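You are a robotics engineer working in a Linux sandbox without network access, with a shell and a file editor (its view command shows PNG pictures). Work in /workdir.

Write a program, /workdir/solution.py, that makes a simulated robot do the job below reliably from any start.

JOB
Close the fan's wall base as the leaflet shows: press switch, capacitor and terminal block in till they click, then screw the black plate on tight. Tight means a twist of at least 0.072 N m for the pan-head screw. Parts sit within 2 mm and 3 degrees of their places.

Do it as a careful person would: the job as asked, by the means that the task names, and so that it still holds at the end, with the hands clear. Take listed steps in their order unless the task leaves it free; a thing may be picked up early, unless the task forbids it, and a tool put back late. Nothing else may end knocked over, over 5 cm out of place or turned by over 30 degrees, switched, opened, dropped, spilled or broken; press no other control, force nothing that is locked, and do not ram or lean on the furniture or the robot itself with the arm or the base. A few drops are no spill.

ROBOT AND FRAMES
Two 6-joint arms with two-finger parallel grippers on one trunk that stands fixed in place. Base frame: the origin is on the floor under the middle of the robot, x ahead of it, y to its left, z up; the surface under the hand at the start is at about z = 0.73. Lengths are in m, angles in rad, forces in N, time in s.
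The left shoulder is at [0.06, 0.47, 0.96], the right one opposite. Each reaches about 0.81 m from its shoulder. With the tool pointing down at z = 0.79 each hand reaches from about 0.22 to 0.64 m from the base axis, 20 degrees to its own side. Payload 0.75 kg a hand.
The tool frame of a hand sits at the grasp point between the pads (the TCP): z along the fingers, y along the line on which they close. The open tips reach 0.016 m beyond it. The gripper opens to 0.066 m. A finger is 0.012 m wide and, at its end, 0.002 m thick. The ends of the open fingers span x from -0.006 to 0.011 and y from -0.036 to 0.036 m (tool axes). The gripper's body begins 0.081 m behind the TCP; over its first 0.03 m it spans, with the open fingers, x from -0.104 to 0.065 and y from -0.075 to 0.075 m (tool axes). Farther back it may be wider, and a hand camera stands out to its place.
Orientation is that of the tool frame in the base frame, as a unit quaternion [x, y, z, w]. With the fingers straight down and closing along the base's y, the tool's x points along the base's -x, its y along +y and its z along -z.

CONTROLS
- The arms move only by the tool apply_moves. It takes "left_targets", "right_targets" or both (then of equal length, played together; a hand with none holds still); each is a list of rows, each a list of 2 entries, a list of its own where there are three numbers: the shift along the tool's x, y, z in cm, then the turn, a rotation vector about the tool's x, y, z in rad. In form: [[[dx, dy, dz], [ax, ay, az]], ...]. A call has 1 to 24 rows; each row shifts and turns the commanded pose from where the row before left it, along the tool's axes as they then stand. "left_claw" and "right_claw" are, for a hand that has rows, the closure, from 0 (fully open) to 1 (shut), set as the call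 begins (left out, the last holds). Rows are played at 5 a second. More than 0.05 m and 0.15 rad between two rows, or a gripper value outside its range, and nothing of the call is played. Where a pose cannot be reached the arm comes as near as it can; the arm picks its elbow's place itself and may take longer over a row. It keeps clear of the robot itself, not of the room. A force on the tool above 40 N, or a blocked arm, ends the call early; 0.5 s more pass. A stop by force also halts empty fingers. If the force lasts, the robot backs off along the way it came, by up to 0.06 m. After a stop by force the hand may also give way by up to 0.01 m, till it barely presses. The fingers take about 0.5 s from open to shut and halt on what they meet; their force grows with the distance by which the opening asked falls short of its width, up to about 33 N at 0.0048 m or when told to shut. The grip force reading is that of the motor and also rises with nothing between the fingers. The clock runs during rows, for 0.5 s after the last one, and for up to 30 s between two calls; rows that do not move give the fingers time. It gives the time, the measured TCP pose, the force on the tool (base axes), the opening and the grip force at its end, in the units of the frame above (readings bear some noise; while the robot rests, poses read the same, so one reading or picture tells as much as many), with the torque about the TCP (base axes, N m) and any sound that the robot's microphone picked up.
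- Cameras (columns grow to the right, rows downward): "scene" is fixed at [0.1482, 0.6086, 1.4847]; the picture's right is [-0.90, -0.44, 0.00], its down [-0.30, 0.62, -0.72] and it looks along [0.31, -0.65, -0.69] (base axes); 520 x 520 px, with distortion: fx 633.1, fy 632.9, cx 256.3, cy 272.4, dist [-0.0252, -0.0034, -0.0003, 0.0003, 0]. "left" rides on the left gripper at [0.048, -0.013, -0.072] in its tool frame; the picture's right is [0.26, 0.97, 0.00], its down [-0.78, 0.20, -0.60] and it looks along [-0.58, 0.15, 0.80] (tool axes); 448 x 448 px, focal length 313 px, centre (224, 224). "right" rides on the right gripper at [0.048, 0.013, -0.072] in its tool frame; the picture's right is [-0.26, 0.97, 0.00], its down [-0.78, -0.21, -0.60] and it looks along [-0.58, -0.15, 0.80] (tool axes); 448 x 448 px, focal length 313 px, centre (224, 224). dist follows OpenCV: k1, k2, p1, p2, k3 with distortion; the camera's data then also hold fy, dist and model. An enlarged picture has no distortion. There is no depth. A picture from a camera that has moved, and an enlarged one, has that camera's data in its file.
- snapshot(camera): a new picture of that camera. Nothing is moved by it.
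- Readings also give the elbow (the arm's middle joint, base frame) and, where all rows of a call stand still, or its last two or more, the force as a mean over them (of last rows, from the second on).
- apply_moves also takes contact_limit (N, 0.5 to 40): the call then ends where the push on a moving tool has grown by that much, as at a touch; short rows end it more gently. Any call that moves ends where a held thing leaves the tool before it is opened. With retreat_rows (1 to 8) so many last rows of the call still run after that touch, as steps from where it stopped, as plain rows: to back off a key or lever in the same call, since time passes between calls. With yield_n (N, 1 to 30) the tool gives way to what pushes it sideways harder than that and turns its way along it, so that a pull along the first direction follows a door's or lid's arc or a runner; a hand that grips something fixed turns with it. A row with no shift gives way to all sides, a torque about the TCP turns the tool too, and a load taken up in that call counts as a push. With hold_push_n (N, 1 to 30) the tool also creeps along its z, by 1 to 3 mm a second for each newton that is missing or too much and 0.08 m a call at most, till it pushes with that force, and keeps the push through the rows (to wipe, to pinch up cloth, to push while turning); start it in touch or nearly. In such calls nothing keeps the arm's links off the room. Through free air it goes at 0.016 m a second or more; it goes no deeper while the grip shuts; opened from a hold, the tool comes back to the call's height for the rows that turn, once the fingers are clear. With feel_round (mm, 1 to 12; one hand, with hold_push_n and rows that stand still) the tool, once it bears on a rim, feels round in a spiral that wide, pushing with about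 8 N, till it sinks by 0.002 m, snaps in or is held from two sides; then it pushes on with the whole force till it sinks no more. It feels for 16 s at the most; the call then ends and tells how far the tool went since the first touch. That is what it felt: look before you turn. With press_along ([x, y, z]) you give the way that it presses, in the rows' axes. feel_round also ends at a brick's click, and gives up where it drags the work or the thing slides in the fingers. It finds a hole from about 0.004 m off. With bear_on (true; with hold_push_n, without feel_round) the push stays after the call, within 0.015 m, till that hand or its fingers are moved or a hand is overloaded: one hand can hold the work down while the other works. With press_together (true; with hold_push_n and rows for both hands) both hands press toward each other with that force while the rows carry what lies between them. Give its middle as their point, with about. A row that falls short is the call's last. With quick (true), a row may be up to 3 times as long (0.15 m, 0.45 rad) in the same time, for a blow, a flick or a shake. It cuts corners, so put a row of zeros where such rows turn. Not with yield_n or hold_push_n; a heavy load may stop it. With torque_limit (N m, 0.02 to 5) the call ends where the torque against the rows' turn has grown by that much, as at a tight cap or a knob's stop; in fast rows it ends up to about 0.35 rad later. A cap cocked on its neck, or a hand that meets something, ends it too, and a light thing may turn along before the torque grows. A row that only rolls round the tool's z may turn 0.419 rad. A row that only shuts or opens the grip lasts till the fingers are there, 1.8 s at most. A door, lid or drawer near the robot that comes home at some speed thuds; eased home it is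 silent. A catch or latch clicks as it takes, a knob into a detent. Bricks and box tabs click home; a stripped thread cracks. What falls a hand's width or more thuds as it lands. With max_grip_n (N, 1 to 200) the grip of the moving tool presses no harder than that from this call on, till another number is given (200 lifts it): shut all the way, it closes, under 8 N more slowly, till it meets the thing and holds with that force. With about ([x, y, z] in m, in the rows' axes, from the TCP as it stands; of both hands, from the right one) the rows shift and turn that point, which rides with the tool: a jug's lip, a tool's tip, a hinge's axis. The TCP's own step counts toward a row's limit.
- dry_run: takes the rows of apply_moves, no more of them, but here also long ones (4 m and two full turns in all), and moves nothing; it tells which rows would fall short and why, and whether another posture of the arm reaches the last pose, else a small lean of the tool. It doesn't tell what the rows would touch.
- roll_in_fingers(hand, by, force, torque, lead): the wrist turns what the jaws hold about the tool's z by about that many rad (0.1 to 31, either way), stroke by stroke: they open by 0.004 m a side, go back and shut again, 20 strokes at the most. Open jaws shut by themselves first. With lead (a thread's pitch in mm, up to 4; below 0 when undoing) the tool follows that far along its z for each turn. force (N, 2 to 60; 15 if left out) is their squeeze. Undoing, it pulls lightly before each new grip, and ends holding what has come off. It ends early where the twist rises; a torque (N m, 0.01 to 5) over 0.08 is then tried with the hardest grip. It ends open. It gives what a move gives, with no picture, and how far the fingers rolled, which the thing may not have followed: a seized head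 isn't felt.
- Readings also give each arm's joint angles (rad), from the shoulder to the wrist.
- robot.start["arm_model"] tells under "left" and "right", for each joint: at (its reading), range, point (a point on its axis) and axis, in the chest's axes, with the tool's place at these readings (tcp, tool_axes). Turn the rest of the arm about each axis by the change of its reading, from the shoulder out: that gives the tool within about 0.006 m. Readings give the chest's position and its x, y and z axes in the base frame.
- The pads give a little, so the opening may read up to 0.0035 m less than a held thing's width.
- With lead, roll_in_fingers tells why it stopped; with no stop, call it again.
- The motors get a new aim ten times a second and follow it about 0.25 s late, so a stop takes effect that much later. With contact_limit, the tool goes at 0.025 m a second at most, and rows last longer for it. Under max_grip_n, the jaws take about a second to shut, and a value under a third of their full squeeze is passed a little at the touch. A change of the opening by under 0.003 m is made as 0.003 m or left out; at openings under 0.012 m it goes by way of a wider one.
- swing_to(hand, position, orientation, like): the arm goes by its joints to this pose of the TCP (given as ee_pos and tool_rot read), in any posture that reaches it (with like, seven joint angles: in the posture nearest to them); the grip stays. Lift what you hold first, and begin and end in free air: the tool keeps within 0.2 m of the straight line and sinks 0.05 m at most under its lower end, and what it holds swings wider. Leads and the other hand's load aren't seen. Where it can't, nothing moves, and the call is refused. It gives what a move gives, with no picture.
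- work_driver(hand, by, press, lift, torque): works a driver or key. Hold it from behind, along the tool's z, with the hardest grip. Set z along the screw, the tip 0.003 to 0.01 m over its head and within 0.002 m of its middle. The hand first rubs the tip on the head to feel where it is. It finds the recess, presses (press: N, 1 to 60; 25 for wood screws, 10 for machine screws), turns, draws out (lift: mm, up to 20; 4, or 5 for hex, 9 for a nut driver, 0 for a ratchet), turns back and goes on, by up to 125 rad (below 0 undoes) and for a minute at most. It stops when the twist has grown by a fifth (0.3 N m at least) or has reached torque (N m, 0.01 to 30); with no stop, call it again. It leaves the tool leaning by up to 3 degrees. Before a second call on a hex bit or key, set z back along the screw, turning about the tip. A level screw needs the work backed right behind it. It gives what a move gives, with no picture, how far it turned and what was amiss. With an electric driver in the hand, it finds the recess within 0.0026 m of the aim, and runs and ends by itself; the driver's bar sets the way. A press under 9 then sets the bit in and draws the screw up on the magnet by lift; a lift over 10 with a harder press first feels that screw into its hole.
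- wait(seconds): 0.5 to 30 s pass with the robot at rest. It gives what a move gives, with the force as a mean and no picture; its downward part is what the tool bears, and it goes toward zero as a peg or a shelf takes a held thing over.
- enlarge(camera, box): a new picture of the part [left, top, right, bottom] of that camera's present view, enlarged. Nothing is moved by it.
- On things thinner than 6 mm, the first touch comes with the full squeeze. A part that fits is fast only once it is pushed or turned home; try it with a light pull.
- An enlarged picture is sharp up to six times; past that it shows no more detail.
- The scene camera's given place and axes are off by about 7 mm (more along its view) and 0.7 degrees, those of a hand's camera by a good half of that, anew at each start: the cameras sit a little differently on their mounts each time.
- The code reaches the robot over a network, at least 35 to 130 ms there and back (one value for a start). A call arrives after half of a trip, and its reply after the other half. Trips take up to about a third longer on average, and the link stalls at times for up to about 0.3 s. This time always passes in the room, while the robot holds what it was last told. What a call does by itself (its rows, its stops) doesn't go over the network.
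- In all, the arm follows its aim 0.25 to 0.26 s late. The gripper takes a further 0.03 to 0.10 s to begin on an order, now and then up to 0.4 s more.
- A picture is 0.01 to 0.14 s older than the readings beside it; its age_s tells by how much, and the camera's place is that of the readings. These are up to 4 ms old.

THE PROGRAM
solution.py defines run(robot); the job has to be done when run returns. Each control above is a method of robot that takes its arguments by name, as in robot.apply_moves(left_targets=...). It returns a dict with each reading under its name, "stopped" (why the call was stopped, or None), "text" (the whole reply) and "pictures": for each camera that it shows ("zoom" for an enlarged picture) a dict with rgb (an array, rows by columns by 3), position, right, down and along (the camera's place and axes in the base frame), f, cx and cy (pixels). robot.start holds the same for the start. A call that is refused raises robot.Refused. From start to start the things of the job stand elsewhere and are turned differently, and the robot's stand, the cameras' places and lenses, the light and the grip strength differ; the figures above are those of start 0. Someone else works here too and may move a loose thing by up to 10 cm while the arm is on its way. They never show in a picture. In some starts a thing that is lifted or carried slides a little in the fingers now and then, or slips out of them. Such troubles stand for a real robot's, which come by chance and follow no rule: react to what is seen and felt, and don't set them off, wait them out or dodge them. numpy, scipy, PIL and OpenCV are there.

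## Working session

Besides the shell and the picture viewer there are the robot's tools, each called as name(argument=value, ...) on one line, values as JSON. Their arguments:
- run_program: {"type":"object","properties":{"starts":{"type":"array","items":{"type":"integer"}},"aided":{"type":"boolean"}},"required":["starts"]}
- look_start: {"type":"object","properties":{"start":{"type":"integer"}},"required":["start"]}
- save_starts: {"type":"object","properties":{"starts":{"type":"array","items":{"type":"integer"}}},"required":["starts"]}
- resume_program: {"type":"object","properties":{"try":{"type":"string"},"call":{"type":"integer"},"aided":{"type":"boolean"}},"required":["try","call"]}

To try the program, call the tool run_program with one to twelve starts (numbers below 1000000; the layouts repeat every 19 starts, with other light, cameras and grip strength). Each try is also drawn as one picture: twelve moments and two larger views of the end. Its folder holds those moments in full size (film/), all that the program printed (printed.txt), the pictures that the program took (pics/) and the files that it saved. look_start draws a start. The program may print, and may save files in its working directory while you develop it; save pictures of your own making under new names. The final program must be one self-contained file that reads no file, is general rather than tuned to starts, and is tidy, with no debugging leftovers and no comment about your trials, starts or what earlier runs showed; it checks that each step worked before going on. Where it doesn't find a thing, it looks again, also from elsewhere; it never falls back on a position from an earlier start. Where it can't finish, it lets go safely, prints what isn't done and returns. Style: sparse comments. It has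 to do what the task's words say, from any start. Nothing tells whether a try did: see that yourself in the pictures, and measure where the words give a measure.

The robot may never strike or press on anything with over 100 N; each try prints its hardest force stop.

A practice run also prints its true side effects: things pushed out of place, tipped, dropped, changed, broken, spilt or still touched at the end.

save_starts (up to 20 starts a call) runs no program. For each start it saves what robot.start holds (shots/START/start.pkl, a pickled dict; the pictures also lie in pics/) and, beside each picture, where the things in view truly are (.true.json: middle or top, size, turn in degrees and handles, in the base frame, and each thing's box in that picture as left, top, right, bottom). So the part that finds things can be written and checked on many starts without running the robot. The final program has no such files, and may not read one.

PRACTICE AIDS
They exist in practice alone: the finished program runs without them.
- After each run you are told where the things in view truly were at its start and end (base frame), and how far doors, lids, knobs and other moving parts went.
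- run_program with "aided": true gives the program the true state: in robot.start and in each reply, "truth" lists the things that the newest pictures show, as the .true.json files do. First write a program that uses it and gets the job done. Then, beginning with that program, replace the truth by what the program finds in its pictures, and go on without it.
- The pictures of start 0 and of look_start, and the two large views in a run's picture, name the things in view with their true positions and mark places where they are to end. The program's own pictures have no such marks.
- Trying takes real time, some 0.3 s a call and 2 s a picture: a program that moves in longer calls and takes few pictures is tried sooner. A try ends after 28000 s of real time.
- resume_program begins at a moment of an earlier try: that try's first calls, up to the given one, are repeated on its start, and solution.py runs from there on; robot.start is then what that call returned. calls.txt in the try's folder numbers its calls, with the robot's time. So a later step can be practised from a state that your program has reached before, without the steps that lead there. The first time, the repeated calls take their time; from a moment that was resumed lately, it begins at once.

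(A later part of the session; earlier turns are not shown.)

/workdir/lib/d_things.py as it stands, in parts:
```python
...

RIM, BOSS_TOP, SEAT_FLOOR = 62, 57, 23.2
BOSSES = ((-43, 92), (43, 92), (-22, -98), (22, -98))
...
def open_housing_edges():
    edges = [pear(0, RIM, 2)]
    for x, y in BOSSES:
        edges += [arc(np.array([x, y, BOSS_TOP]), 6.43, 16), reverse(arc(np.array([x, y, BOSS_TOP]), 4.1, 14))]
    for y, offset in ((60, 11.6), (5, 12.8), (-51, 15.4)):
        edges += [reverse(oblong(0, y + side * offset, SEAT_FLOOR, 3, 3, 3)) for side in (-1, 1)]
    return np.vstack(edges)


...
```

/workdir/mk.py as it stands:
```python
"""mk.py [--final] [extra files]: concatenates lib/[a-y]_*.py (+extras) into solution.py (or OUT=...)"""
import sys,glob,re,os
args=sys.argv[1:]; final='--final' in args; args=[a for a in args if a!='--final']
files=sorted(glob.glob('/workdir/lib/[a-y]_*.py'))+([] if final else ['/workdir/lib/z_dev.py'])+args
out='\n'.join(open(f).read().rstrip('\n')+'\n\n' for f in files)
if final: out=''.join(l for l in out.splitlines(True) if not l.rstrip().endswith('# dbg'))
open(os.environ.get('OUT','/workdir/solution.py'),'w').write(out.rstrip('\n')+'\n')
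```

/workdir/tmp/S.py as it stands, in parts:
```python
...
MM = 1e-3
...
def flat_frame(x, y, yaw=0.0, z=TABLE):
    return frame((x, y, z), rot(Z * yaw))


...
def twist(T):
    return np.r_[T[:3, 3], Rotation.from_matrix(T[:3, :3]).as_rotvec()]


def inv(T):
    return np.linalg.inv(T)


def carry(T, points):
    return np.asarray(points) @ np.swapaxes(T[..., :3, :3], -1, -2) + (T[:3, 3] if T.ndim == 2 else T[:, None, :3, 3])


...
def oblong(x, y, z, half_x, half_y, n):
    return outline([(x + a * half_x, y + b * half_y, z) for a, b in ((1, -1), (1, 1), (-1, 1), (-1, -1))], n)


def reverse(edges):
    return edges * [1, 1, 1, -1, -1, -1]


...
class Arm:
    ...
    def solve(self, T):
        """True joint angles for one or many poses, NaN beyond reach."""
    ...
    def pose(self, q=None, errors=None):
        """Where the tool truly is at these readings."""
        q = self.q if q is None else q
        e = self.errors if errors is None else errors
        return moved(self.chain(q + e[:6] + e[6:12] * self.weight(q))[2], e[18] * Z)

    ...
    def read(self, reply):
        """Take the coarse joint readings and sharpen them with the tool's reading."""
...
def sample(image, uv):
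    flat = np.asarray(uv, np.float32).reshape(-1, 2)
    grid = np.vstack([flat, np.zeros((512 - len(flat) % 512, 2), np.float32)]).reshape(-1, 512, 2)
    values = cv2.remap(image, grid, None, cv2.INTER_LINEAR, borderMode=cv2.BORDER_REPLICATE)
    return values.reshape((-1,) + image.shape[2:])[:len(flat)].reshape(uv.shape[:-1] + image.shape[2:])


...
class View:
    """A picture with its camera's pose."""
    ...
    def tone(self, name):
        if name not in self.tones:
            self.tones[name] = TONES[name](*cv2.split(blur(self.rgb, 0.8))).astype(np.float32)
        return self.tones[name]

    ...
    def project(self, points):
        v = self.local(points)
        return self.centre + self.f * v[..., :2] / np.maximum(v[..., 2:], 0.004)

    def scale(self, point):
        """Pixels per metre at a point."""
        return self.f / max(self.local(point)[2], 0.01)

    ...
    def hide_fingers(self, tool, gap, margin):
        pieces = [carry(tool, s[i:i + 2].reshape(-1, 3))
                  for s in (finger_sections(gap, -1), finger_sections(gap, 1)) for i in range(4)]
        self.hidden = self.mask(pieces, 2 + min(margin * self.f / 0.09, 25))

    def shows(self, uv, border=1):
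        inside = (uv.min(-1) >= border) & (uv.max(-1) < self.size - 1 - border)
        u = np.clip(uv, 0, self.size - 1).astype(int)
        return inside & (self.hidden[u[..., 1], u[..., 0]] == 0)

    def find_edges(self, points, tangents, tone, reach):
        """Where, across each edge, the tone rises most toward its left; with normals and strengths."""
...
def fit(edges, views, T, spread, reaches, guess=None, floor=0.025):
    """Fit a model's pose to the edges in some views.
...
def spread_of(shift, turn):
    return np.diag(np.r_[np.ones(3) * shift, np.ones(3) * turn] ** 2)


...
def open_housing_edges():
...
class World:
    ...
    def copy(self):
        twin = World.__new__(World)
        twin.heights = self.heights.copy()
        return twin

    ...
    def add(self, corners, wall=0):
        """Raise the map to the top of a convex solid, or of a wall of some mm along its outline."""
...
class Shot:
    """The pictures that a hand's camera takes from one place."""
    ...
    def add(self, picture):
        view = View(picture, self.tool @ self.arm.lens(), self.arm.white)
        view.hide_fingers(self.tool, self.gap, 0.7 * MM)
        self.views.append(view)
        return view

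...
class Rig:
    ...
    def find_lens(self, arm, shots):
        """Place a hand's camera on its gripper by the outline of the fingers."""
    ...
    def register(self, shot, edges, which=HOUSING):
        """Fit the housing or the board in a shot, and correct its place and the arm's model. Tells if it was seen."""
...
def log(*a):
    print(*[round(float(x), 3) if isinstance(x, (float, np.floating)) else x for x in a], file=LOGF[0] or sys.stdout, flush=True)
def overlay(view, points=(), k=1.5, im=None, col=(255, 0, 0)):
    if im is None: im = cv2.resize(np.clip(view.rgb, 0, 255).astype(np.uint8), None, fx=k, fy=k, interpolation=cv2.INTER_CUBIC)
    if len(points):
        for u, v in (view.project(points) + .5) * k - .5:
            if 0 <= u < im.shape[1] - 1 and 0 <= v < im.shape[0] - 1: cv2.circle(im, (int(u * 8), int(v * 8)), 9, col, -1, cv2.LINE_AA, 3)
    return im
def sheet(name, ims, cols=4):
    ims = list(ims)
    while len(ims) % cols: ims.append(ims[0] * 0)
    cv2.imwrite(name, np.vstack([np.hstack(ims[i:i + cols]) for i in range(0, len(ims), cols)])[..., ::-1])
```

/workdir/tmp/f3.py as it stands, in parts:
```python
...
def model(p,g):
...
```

```bash
cd /workdir; cat > tmp/t5.py <<'E'
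import sys; sys.path.insert(0,'tmp')
from S import *
L=pickle.load(open('runs/010_start12/log.pkl','rb')); E=open_housing_edges()
top=E[E[:,2]>.05]; pads=E[E[:,2]<.05]
ims=[]
for d in L[:8]:
    vs=[View(p,p['pose']) for p in d['views']]
    for v in vs: v.hide_fingers(d['tool'],d['gap'],.001)
    H=flat_frame(*d['places'][0])
    T,info,share=fit(lambda v,T:[('light',top)],vs,H,spread_of(.02,.1),np.array([3,2,1.5,1,.7,.5,.4])*MM)
    print(d['side'],vs[0].f,twist(inv(H)@T)*1000,share)
    ims.append(overlay(vs[1],carry(T,E[:,:3]),k=1))
sheet('tmp/out.png',ims,4)
E
python tmp/t5.py; cat runs/010_start12/pics/005_right.json runs/010_start12/pics/006_zoom.json
```

```text
right 312.8 [  2.56  -1.52  -4.02 -17.43 -41.1    0.8 ] 0.778816199376947
right 312.8 [-1.64 -0.16  0.1  -3.12 31.99 -2.32] 0.8841309823677582
right 312.8 [ 0.08 -0.01 -0.21  3.44  1.53  2.29] 0.9434628975265018
right 312.8 [-0.32 -0.07  0.03 -0.67  7.12 -0.72] 0.8775
right 312.8 [-0.37 -0.14  0.11 -4.09  6.01 -2.12] 0.9352750809061489
right 312.8 [-0.53 -0.04  0.1  -4.7  11.42 -0.14] 0.9252336448598131
right 312.8 [-1.54 -0.35 -0.13  1.05  9.38 -3.25] 1.0
right 312.8 [-3.67 -2.37  1.83  8.8  13.05 -0.93] 0.8
{"position": [0.5021, -0.0969, 1.1121], "right": [0.9993, 0.0112, 0.0355], "down": [0.0072, -0.9939, 0.1106], "along": [0.0365, -0.1104, -0.9933], "f": 312.8, "cx": 224.0, "cy": 224.0, "age_s": 0.048}{"position": [0.5021, -0.0969, 1.1121], "right": [0.9993, 0.0112, 0.0355], "down": [0.0072, -0.9939, 0.1106], "along": [0.0365, -0.1103, -0.9933], "f": 814.8, "cx": 247.4, "cy": 315.2, "age_s": 0.031}
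```

View /workdir/tmp/out.png

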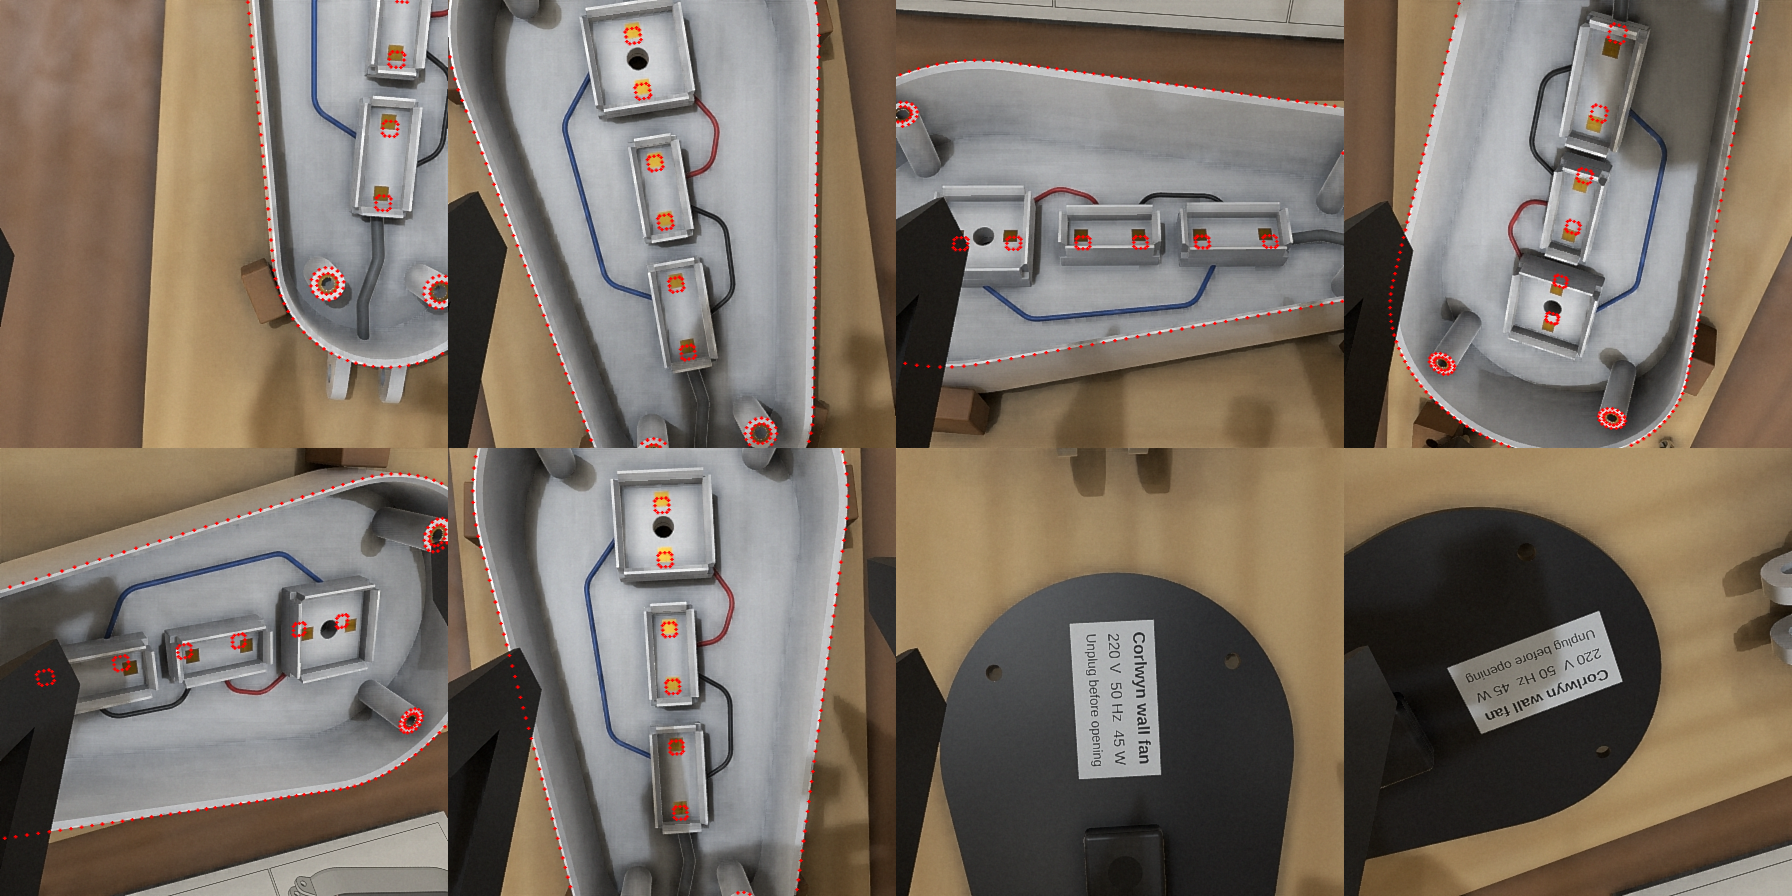

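```bash
cd /workdir; cat tmp/t1.py | head -40; ls runs/008_start12 runs/006_start1; cat > tmp/t5.py <<'E'
import sys; sys.path.insert(0,'tmp')
from S import *
L=pickle.load(open('runs/010_start12/log.pkl','rb')); E=open_housing_edges()
top=E[E[:,2]>.05]; pads=E[E[:,2]<.05]
ims=[]
for d in L[2:5]:
    vs=[View(p,p['pose']) for p in d['views']]
    for v in vs: v.hide_fingers(d['tool'],d['gap'],.001)
    H=flat_frame(*d['places'][0])
    T,info,share=fit(lambda v,T:[('light',top)],vs,H,spread_of(.02,.1),np.array([3,2,1.5,1,.7,.5,.4])*MM)
    v=vs[1]
    P=np.array([(0,y+s*o,0) for y,o in ((60,11.6),(5,12.8),(-51,15.4)) for s in (-1,1)])*MM
    print([ (z,round(float(-sample(v.tone('light'),v.project(carry(T,P+Z*z*MM))).mean()),2)) for z in range(20,36)])
    im=overlay(v,k=2)
    for z,c in ((23,(255,0,0)),(28,(0,255,0)),(35,(0,0,255))): overlay(v,carry(T,P+Z*z*MM),k=2,im=im,col=c)
    ims.append(im)
sheet('tmp/out.png',ims[:2],2)
E
python tmp/t5.py
```

```text
import os; os.system('OUT=/workdir/tmp/S.py python /workdir/mk.py')
from S import *
class R: pass
for st in (1,7):
    L=pickle.load(open(f'/workdir/runs/006_start{st}/log.pkl','rb')); r=R(); r.start=pickle.load(open(f'/workdir/shots/{st}/start.pkl','rb'))
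    rig=Rig(r); E=open_housing_edges(); ims=[]
    for a in rig.arms: rig.find_lens(a,[(r.start['pictures'][a.side],a.gap)])
    t=time.time()
    for i,e in enumerate(L):
        a=rig.left if e['hand']=='left' else rig.right; a.read(e['read']); s=Shot(r,a); s.add(e['pic'])
        for z in e['zooms'][:1]: s.add(z)
        ok=rig.register(s,lambda v,T:[('light',E)])
        if not ok or i in (0,17): ims.append(overlay(s.views[0],carry(rig.housing,E[:,:3]),1))
    print(time.time()-t,rig.housing[:2,3]*1000,yaw_of(rig.housing)/DEG)
    for a in rig.arms: print(a.errors*1000)
    print(np.sqrt(np.diag(rig.doubt))*1000)
sheet('/workdir/tmp/a.png',ims)
runs/006_start1:
calls.txt
film
film.png
log.pkl
pics
printed.txt
solution.py

runs/008_start12:
calls.txt
film
film.png
log.pkl
out.txt
pics
printed.txt
solution.py
[(20, -4.95), (21, -4.91), (22, -4.89), (23, -4.88), (24, -4.7), (25, -4.27), (26, -3.88), (27, -3.77), (28, -3.77), (29, -3.8), (30, -3.81), (31, -3.83), (32, -3.89), (33, -3.98), (34, -4.21), (35, -4.6)]
[(20, -4.96), (21, -5.11), (22, -5.2), (23, -5.21), (24, -5.19), (25, -5.17), (26, -5.09), (27, -4.83), (28, -4.52), (29, -4.32), (30, -4.24), (31, -4.21), (32, -4.21), (33, -4.28), (34, -4.44), (35, -4.58)]
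[(20, -4.79), (21, -4.82), (22, -4.87), (23, -4.9), (24, -4.81), (25, -4.6), (26, -4.32), (27, -4.02), (28, -3.82), (29, -3.72), (30, -3.7), (31, -3.7), (32, -3.72), (33, -3.76), (34, -3.91), (35, -4.21)]
```

View /workdir/tmp/out.png

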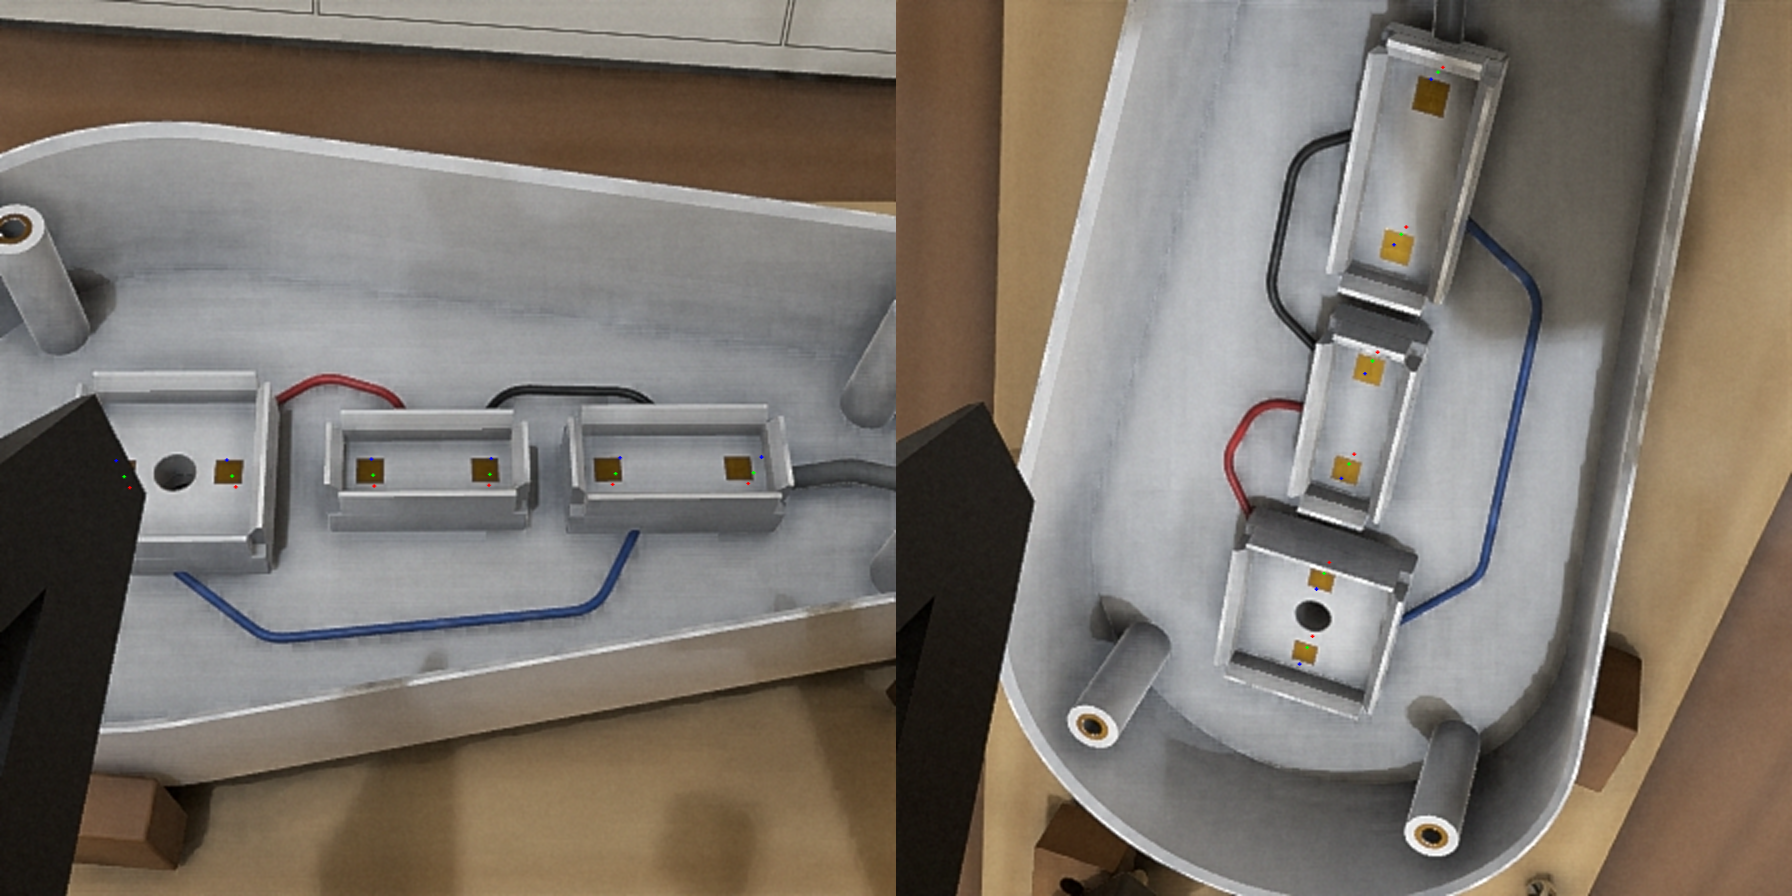

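```bash
cd /workdir; cat > tmp/t6.py <<'E'
import sys; sys.path.insert(0,'tmp')
from S import *
class R: pass
E=open_housing_edges(); top=E[E[:,2]>.05]; ims=[]
P=np.array([(0,y+s*o,0) for y,o in ((60,11.6),(5,12.8),(-51,15.4)) for s in (-1,1)])*MM
for st in (1,7):
    L=pickle.load(open(f'/workdir/runs/006_start{st}/log.pkl','rb')); r=R(); r.start=pickle.load(open(f'/workdir/shots/{st}/start.pkl','rb'))
    rig=Rig(r)
    for a in rig.arms: rig.find_lens(a,[(r.start['pictures'][a.side],a.gap)])
    best=[]
    for i,e in enumerate(L):
        a=rig.left if e['hand']=='left' else rig.right; a.read(e['read']); s=Shot(r,a); s.add(e['pic'])
        for z in e['zooms'][:1]: s.add(z)
        ok=rig.register(s,lambda v,T:[('light',top)])
        if ok: best.append((s.views[0].pose[2,2],i,s,rig.housing))
    best.sort(key=lambda b:-b[0])
    for _,i,s,T in best[:2]:
        v=s.views[-1]; im=overlay(v,k=2)
        for z,c in ((23,(255,0,0)),(28,(0,255,0)),(35,(0,0,255))): overlay(v,carry(T,P+Z*z*MM),k=2,im=im,col=c)
        ims.append(im)
sheet('tmp/out.png',ims,2)
E
python tmp/t6.py | cut -c1-60 | tail -50
```

```text
register right 0 unsure 0.9 share 0.94 odd 1.7 jitter [ 0.24
register right 0 unsure 0.9 share 0.89 odd 0.6 jitter [-0.05
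register left 0 unsure 35.7 share 0.81 odd 1.8 jitter [-0.  
register left 0 unsure 1.4 share 0.79 odd 3.2 jitter [-0.03 
register left 0 unsure 1.5 share 0.88 odd 2.3 jitter [-0.02 
register left 0 unsure 1.6 share 0.90 odd 2.8 jitter [-0.31 
register left 0 unsure 1.0 share 0.89 odd 2.3 jitter [-0.33 
register left 0 unsure 1.0 share 0.91 odd 1.4 jitter [-0.2  
register left 0 unsure 0.9 share 0.94 odd 1.3 jitter [ 0.02 
register left 0 unsure 1.2 share 0.90 odd 1.1 jitter [-0.19 
register left 0 unsure 1.0 share 0.91 odd 1.4 jitter [-0.16 
register left 0 unsure 1.1 share 0.86 odd 1.9 jitter [ 0.12 
register left 0 unsure 1.1 share 0.96 odd 1.3 jitter [ 0.19 
register left 0 unsure 0.9 share 0.91 odd 1.0 jitter [ 0.13 
lens left [ 2.62 -0.36 -2.11  2.91  2.61 -0.31] 0.984
lens right [-0.21  2.38  0.22  2.52  1.14 -1.13] 0.766
register right 0 unsure 146.5 share 0.85 odd 0.9 jitter [-0.
register right 0 unsure 5.6 share 0.77 odd 1.5 jitter [-0.06
register right 0 unsure 1.0 share 0.89 odd 1.5 jitter [ 0.3 
register right 0 unsure 1.1 share 0.71 odd 1.2 jitter [-0.06
register right 0 unsure 1.0 share 0.89 odd 2.3 jitter [-0.17
register right 0 unsure 1.8 share 0.79 odd 1.2 jitter [-0.19
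register right 0 unsure 1.0 share 0.87 odd 1.4 jitter [-0.06
register right 0 unsure 1.0 share 0.89 odd 1.6 jitter [-0.01
register right 0 unsure 0.9 share 0.90 odd 1.9 jitter [-0.  
register right 0 unsure 0.9 share 0.78 odd 1.2 jitter [-0.04
register right 0 unsure 0.9 share 0.90 odd 1.1 jitter [-0.13
register right 0 unsure 0.9 share 0.88 odd 1.9 jitter [-0.14
register right 0 unsure 1.1 share 0.91 odd 2.1 jitter [-0.23
register right 0 unsure 0.9 share 0.90 odd 2.4 jitter [-0.43
register right 0 unsure 0.9 share 0.94 odd 1.3 jitter [-0.06
register right 0 unsure 1.0 share 0.95 odd 2.5 jitter [ 0.22
register right 0 unsure 0.9 share 0.93 odd 2.4 jitter [ 0.45
register right 0 unsure 1.0 share 0.83 odd 2.4 jitter [-0.07
register right 0 unsure 1.5 share 0.90 odd 1.9 jitter [ 0.32
register right 0 unsure 0.9 share 0.92 odd 1.6 jitter [ 0.22
register right 0 unsure 0.9 share 0.91 odd 1.5 jitter [ 0.42
register right 0 unsure 0.9 share 0.86 odd 0.9 jitter [-0.23
register left 0 unsure 35.7 share 0.82 odd 2.0 jitter [ 0.  
register left 0 unsure 1.4 share 0.85 odd 2.9 jitter [-0.3  
register left 0 unsure 1.5 share 0.89 odd 1.7 jitter [-0.2  
register left 0 unsure 1.6 share 0.91 odd 2.1 jitter [-0.14 
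register left 0 unsure 1.0 share 0.89 odd 0.8 jitter [-0.11 
register left 0 unsure 1.0 share 0.94 odd 1.0 jitter [-0.09 
register left 0 unsure 0.9 share 0.94 odd 1.0 jitter [-0.2  
register left 0 unsure 1.2 share 0.88 odd 1.2 jitter [-0.28 
register left 0 unsure 1.0 share 0.88 odd 1.2 jitter [-0.29 
register left 0 unsure 1.1 share 0.86 odd 1.6 jitter [-0.07 
register left 0 unsure 1.1 share 0.96 odd 1.1 jitter [-0.07 
register left 0 unsure 0.9 share 0.90 odd 1.1 jitter [ 0.03 
```

View /workdir/tmp/out.png

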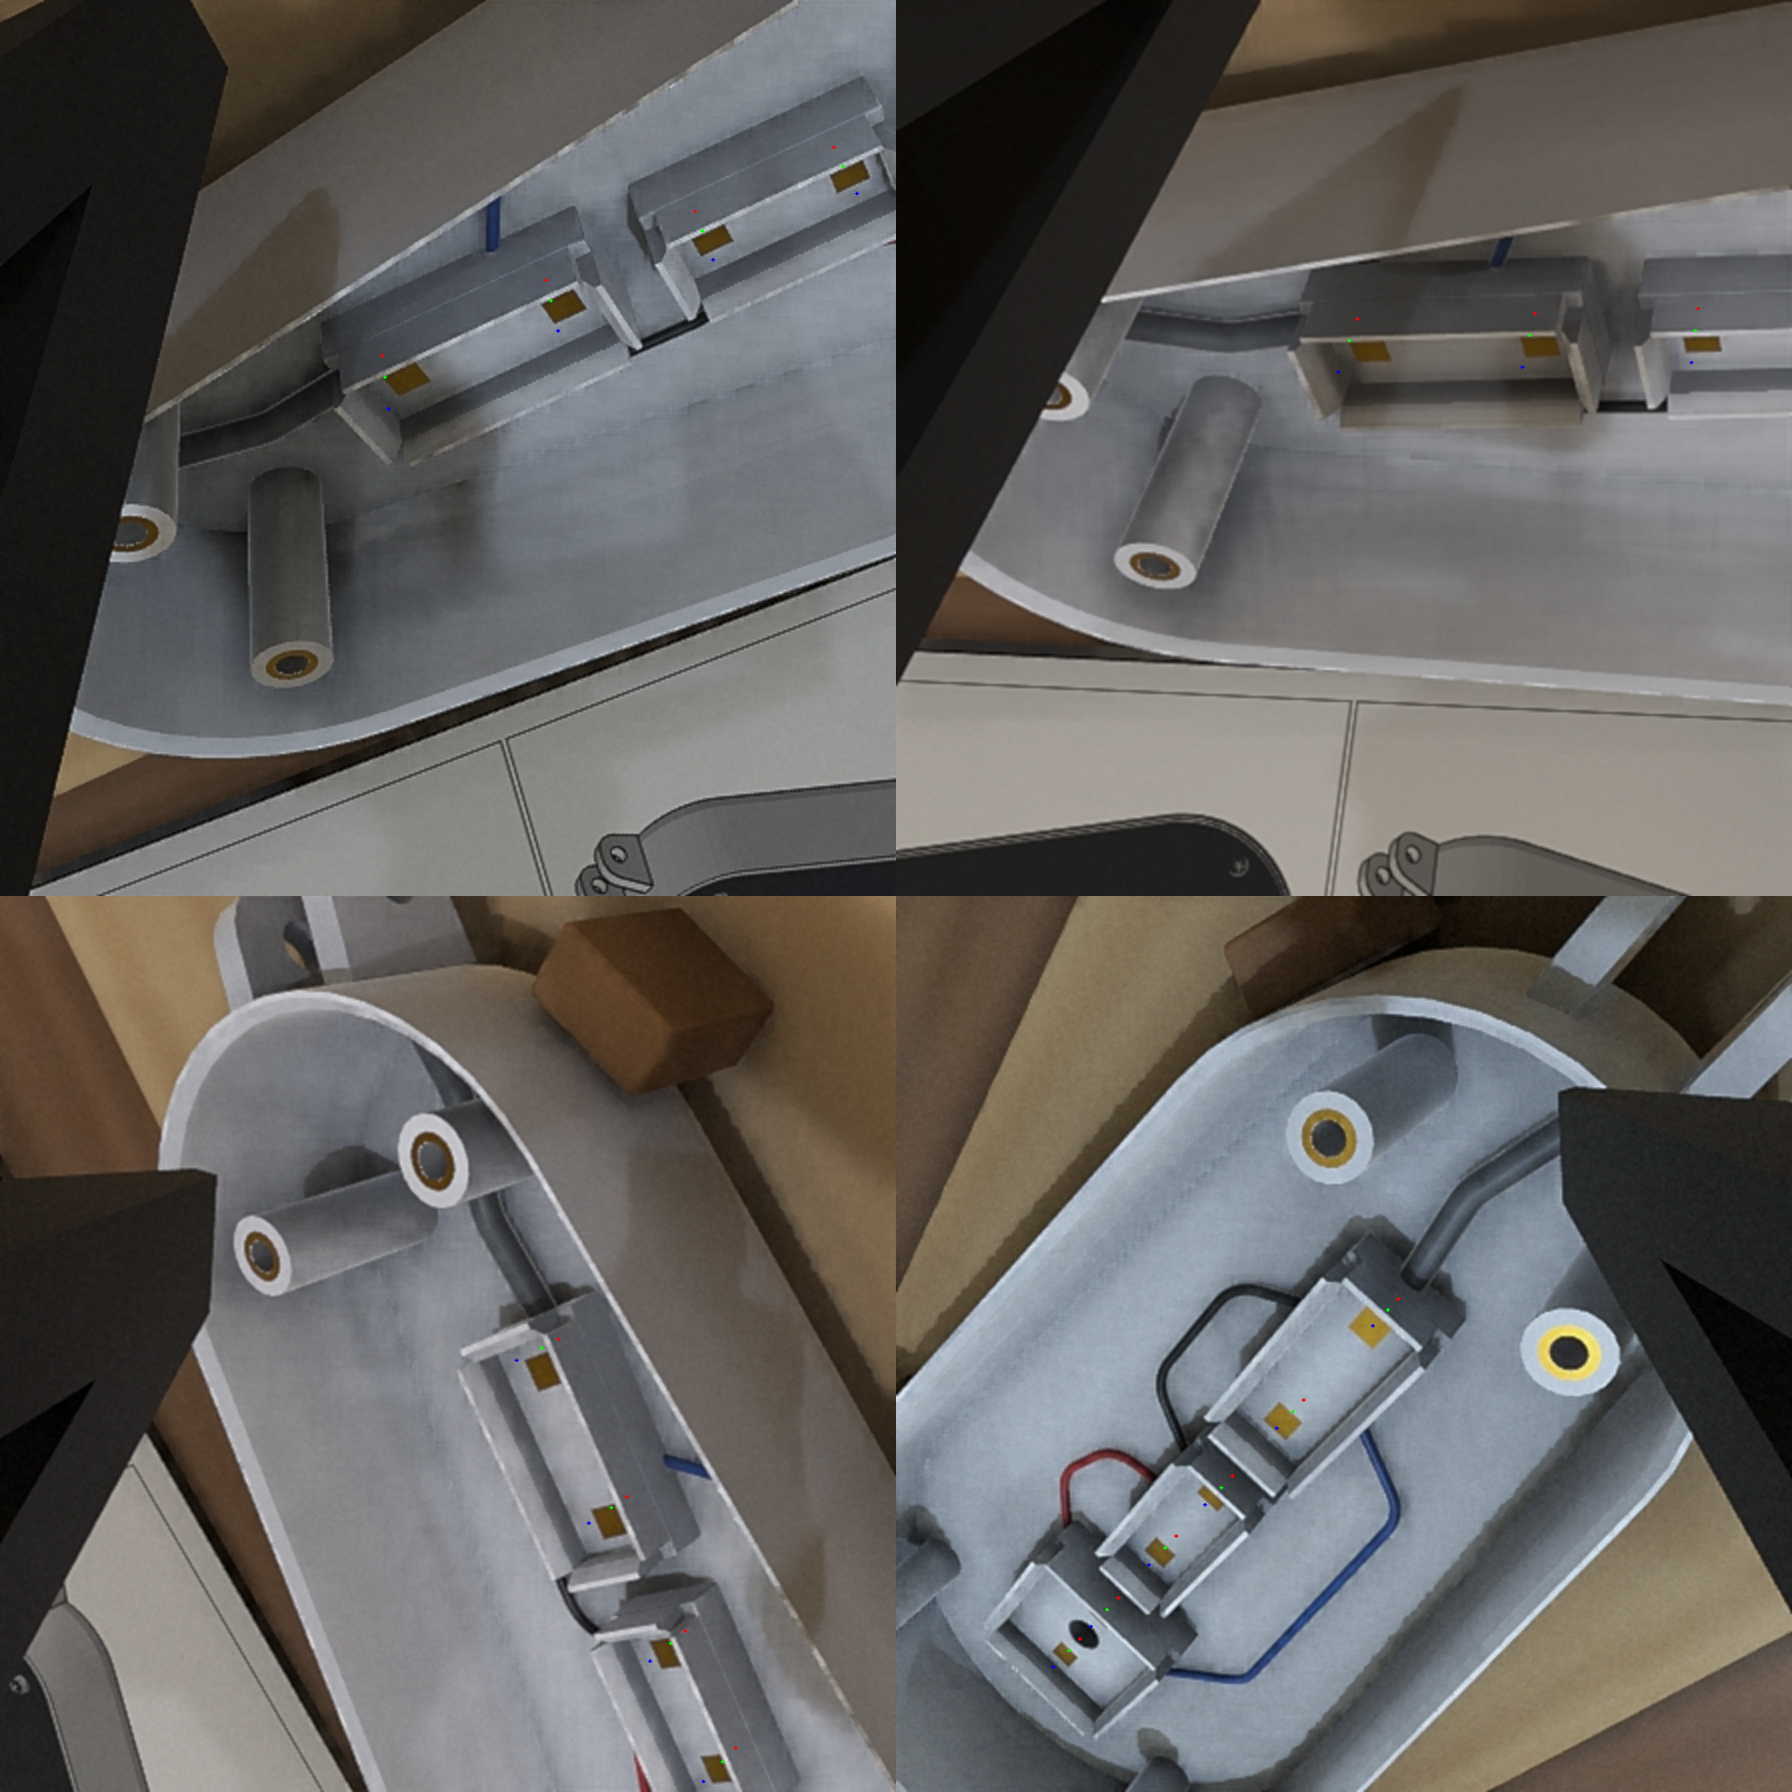

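```bash
cd /workdir; cat > tmp/ds.py <<'E'
import sys; sys.path.insert(0,'tmp')
import S; from S import *
S.log=lambda *a:None
class R: pass
E=open_housing_edges(); top=E[E[:,2]>.05]; V=[]
def add(views,H):
    T,info,share=fit(lambda v,T:[('light',top)],views,H,spread_of(.0006,.003),np.array([1.5,1,.7,.5,.4,.3])*MM)
    if share>.8:
        for v in views: v.pose=inv(T)@v.pose; v.tones={}; V.append(v)
for st in (1,7):
    L=pickle.load(open(f'/workdir/runs/006_start{st}/log.pkl','rb')); r=R(); r.start=pickle.load(open(f'/workdir/shots/{st}/start.pkl','rb'))
    rig=Rig(r)
    for a in rig.arms: rig.find_lens(a,[(r.start['pictures'][a.side],a.gap)])
    for i,e in enumerate(L):
        a=rig.left if e['hand']=='left' else rig.right; a.read(e['read']); s=Shot(r,a); s.add(e['pic'])
        for z in e['zooms']: s.add(z)
        if rig.register(s,lambda v,T:[('light',top)]): add(s.views,rig.housing)
print(len(V)); pickle.dump(V,open('tmp/hv.pkl','wb'))
E
cat > tmp/meas.py <<'E'
import sys; sys.path.insert(0,'/workdir/tmp')
from S import *
def pfit(model,p,views,reaches=(2,1.5,1,.7,.5,.4,.3),floor=.02,T=np.eye(4),prior=3.):
    """model(p,view)->[(tone,E)] ; p dict of mm params"""
    keys=list(p); x=np.array([p[k] for k in keys],float); x0=x.copy()
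    for r in reaches:
        A=np.eye(len(x))/prior**2; b=(x-x0)/prior**2; n=0;tot=0;ss=0
        for v in views:
            M=model(dict(zip(keys,x)),v); D=[model(dict(zip(keys,x+d)),v) for d in np.eye(len(x))*.01]
            for i,(tone,E) in enumerate(M):
                if not len(E): continue
                P=carry(T,E[:,:3]); uv=v.project(P); vis=v.shows(uv,4)
                if not vis.any(): continue
                px=max(1.5,r*MM*v.scale(P.mean(0)))
                f,nn,s=v.find_edges(P,E[:,3:]@T[:3,:3].T,tone,px); ok=vis&(s>floor)
                miss=((uv-f)*nn).sum(1); J=np.array([((v.project(carry(T,d[i][1][:,:3]))-uv)*nn).sum(1)/.01 for d in D]).T
                w=ok/(1+(3*miss/px)**2)**1.5/(.5*px)**2
                A+=J.T@(J*w[:,None]); b+=J.T@(miss*w); n+=(ok&(abs(miss)<.6*px)).sum(); tot+=vis.sum()
        x=x-np.linalg.solve(A,b)
    print({k:round(float(a),2) for k,a in zip(keys,x)},'share %.2f'%(n/max(tot,1)))
    return dict(zip(keys,x))
def ortho(views,xs,ys,z,pitch=.15,T=np.eye(4),plane='z',median=True):
    a,b=np.meshgrid(np.arange(*xs,pitch),np.arange(*ys,pitch)); c=np.full_like(a,z)
    P=np.stack({'z':[a,b,c],'x':[c,a,b],'y':[a,c,b]}[plane],-1)*MM; P=P@T[:3,:3].T+T[:3,3]; St=[]
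    for v in views:
        uv=v.project(P); m=v.shows(uv)
        if m.mean()>.2: im=sample(v.rgb,uv); im[~m]=np.nan; St.append(im)
    im=np.nanmedian(St,0) if median else np.nanmean(St,0)
    return np.nan_to_num(im).clip(0,255).astype(np.uint8)[::-1].copy()
E
python tmp/ds.py; cat > tmp/t7.py <<'E'
from meas import *
V=pickle.load(open('tmp/hv.pkl','rb')); V=[v for v in V if v.f>500]; print(len(V))
def pads(p,v): return [('light',np.vstack([reverse(oblong(0,p[f'y{i}']+s*p[f'o{i}'],p['z'],p['h'],p['h'],4)) for i in range(3) for s in (-1,1)]))]
pfit(pads,dict(z=30.5,h=3,y0=60,y1=5,y2=-49,o0=11.3,o1=12.5,o2=14.5),V)
ims=[ortho(V,(-30,30),(-85,90),z,.15) for z in (30.3,38,41,44)]
sheet('tmp/out.png',ims,4)
E
python tmp/t7.py 2>/dev/null
```

```text
177bash:  2561 Killed                     python tmp/t7.py 2> /dev/null
```

View /workdir/tmp/out.png

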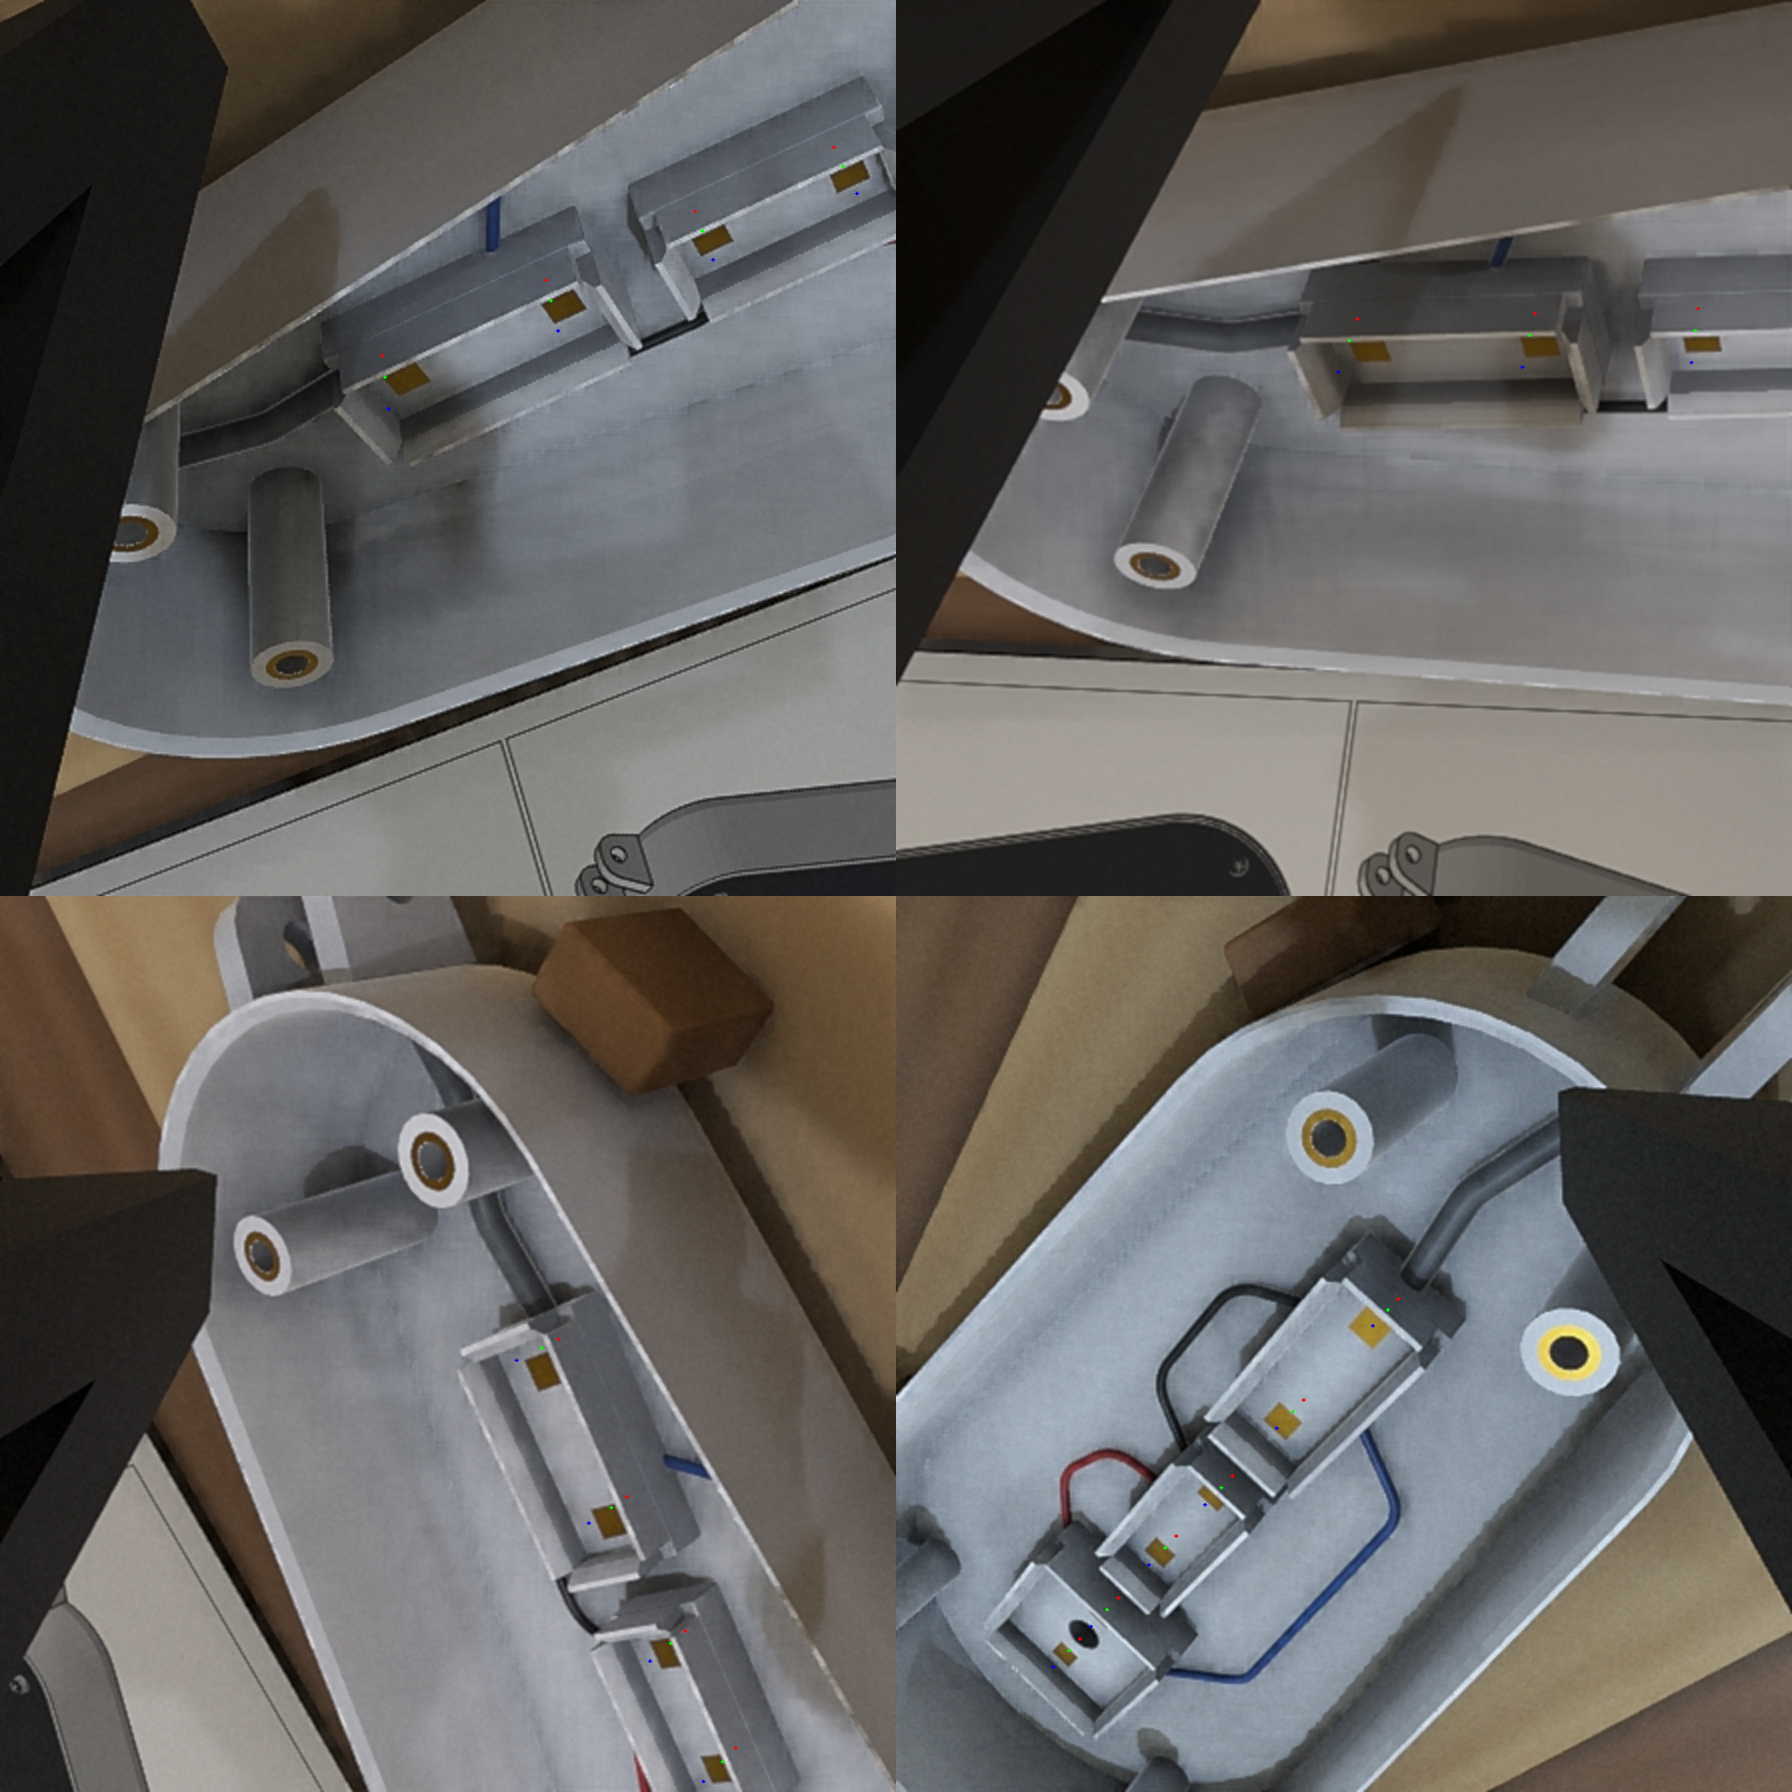

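```bash
cd /workdir; free -m | head -2; cat /sys/fs/cgroup/memory.max 2>/dev/null; python - <<'E'
import re
s=open('tmp/meas.py').read()
s=s.replace("im=sample(v.rgb,uv); im[~m]=np.nan; St.append(im)","im=sample(v.rgb,uv); im[~m]=np.nan; St.append(im.astype(np.float16))")
s=s.replace("im=np.nanmedian(St,0) if median else np.nanmean(St,0)","St=np.array(St); im=np.concatenate([np.nanmedian(St[:,i:i+40].astype(np.float32),0) for i in range(0,St.shape[1],40)])")
open('tmp/meas.py','w').write(s)
E
sed -i 's/(-30,30),(-85,90),z,.15/(-28,28),(-80,88),z,.2/; s/ortho(V,/ortho(V[::2],/' tmp/t7.py; python -W ignore tmp/t7.py
```

```text
               total        used        free      shared  buff/cache   available
Mem:            3984         262        3809          13          74        3722
118
{'z': 29.93, 'h': 2.77, 'y0': 60.45, 'y1': 5.98, 'y2': -48.0, 'o0': 11.48, 'o1': 12.49, 'o2': 14.49} share 0.85
```

View /workdir/tmp/out.png

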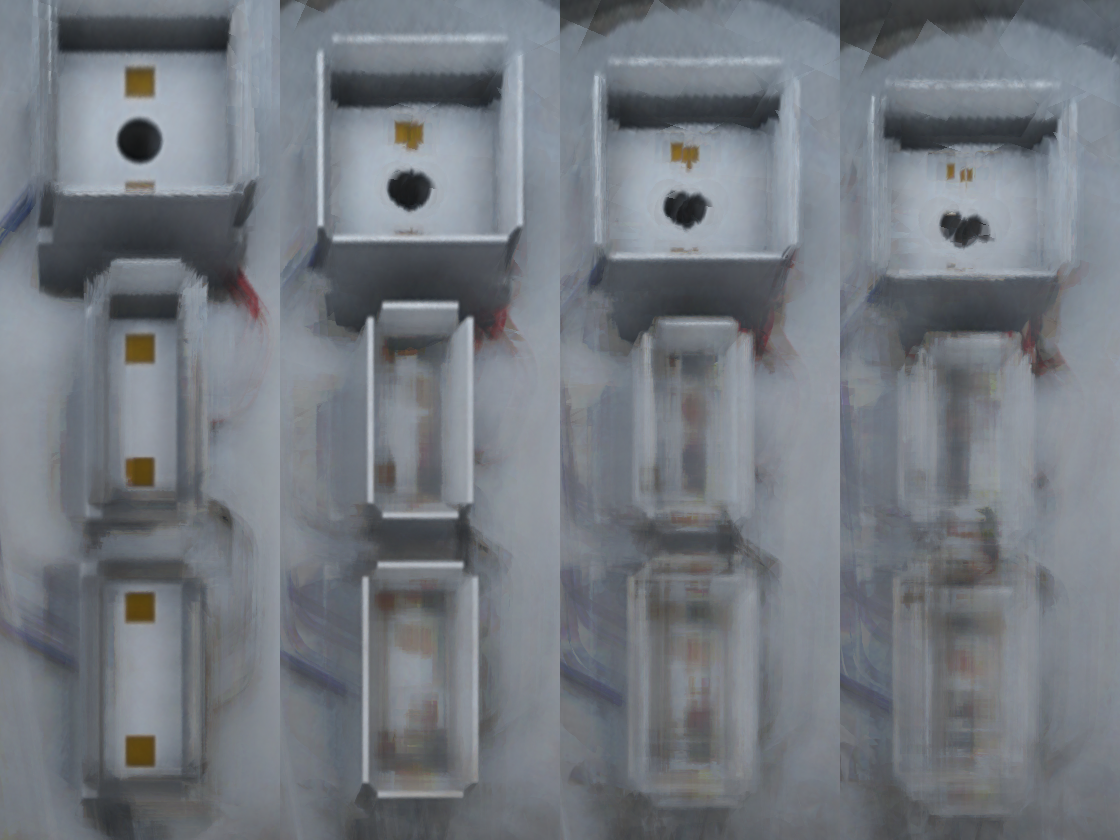

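```bash
cd /workdir
python - <<'E'
import json,glob
for s in range(19):
    D={}
    for f in glob.glob(f'shots/{s}/pics/*.true.json'):
        for t in json.load(open(f))['things']: D.setdefault(t['name'],t)
    b=D['cradle board']['centre']
    print(s,*[(k[:7],[round((x-y)*1000) for x,y in zip(t['centre'],b[:2])],[round(x*1000) for x in t['size']],t['yaw'],t['foot_top_z'][1]) for k,t in D.items() if k.split()[-1] not in ('housing','board','screw','block','capacitor','plate','screwdriver')])
E
sed -i 's/RIM, BOSS_TOP, SEAT_FLOOR = 62, 57, 23.2/RIM, BOSS_TOP, SEAT_FLOOR = 62, 57, 30/; s/((60, 11.6), (5, 12.8), (-51, 15.4))/((60.5, 11.5), (6, 12.5), (-48, 14.5))/; s/SEAT_FLOOR, 3, 3, 3)/SEAT_FLOOR, 2.8, 2.8, 3)/' lib/d_things.py
```

```text
0 ('wall ba', [233, -25], [420, 193, 265], -91.0, 0.995)Traceback (most recent call last):
  File "<stdin>", line 7, in <module>
KeyError: 'size'
```

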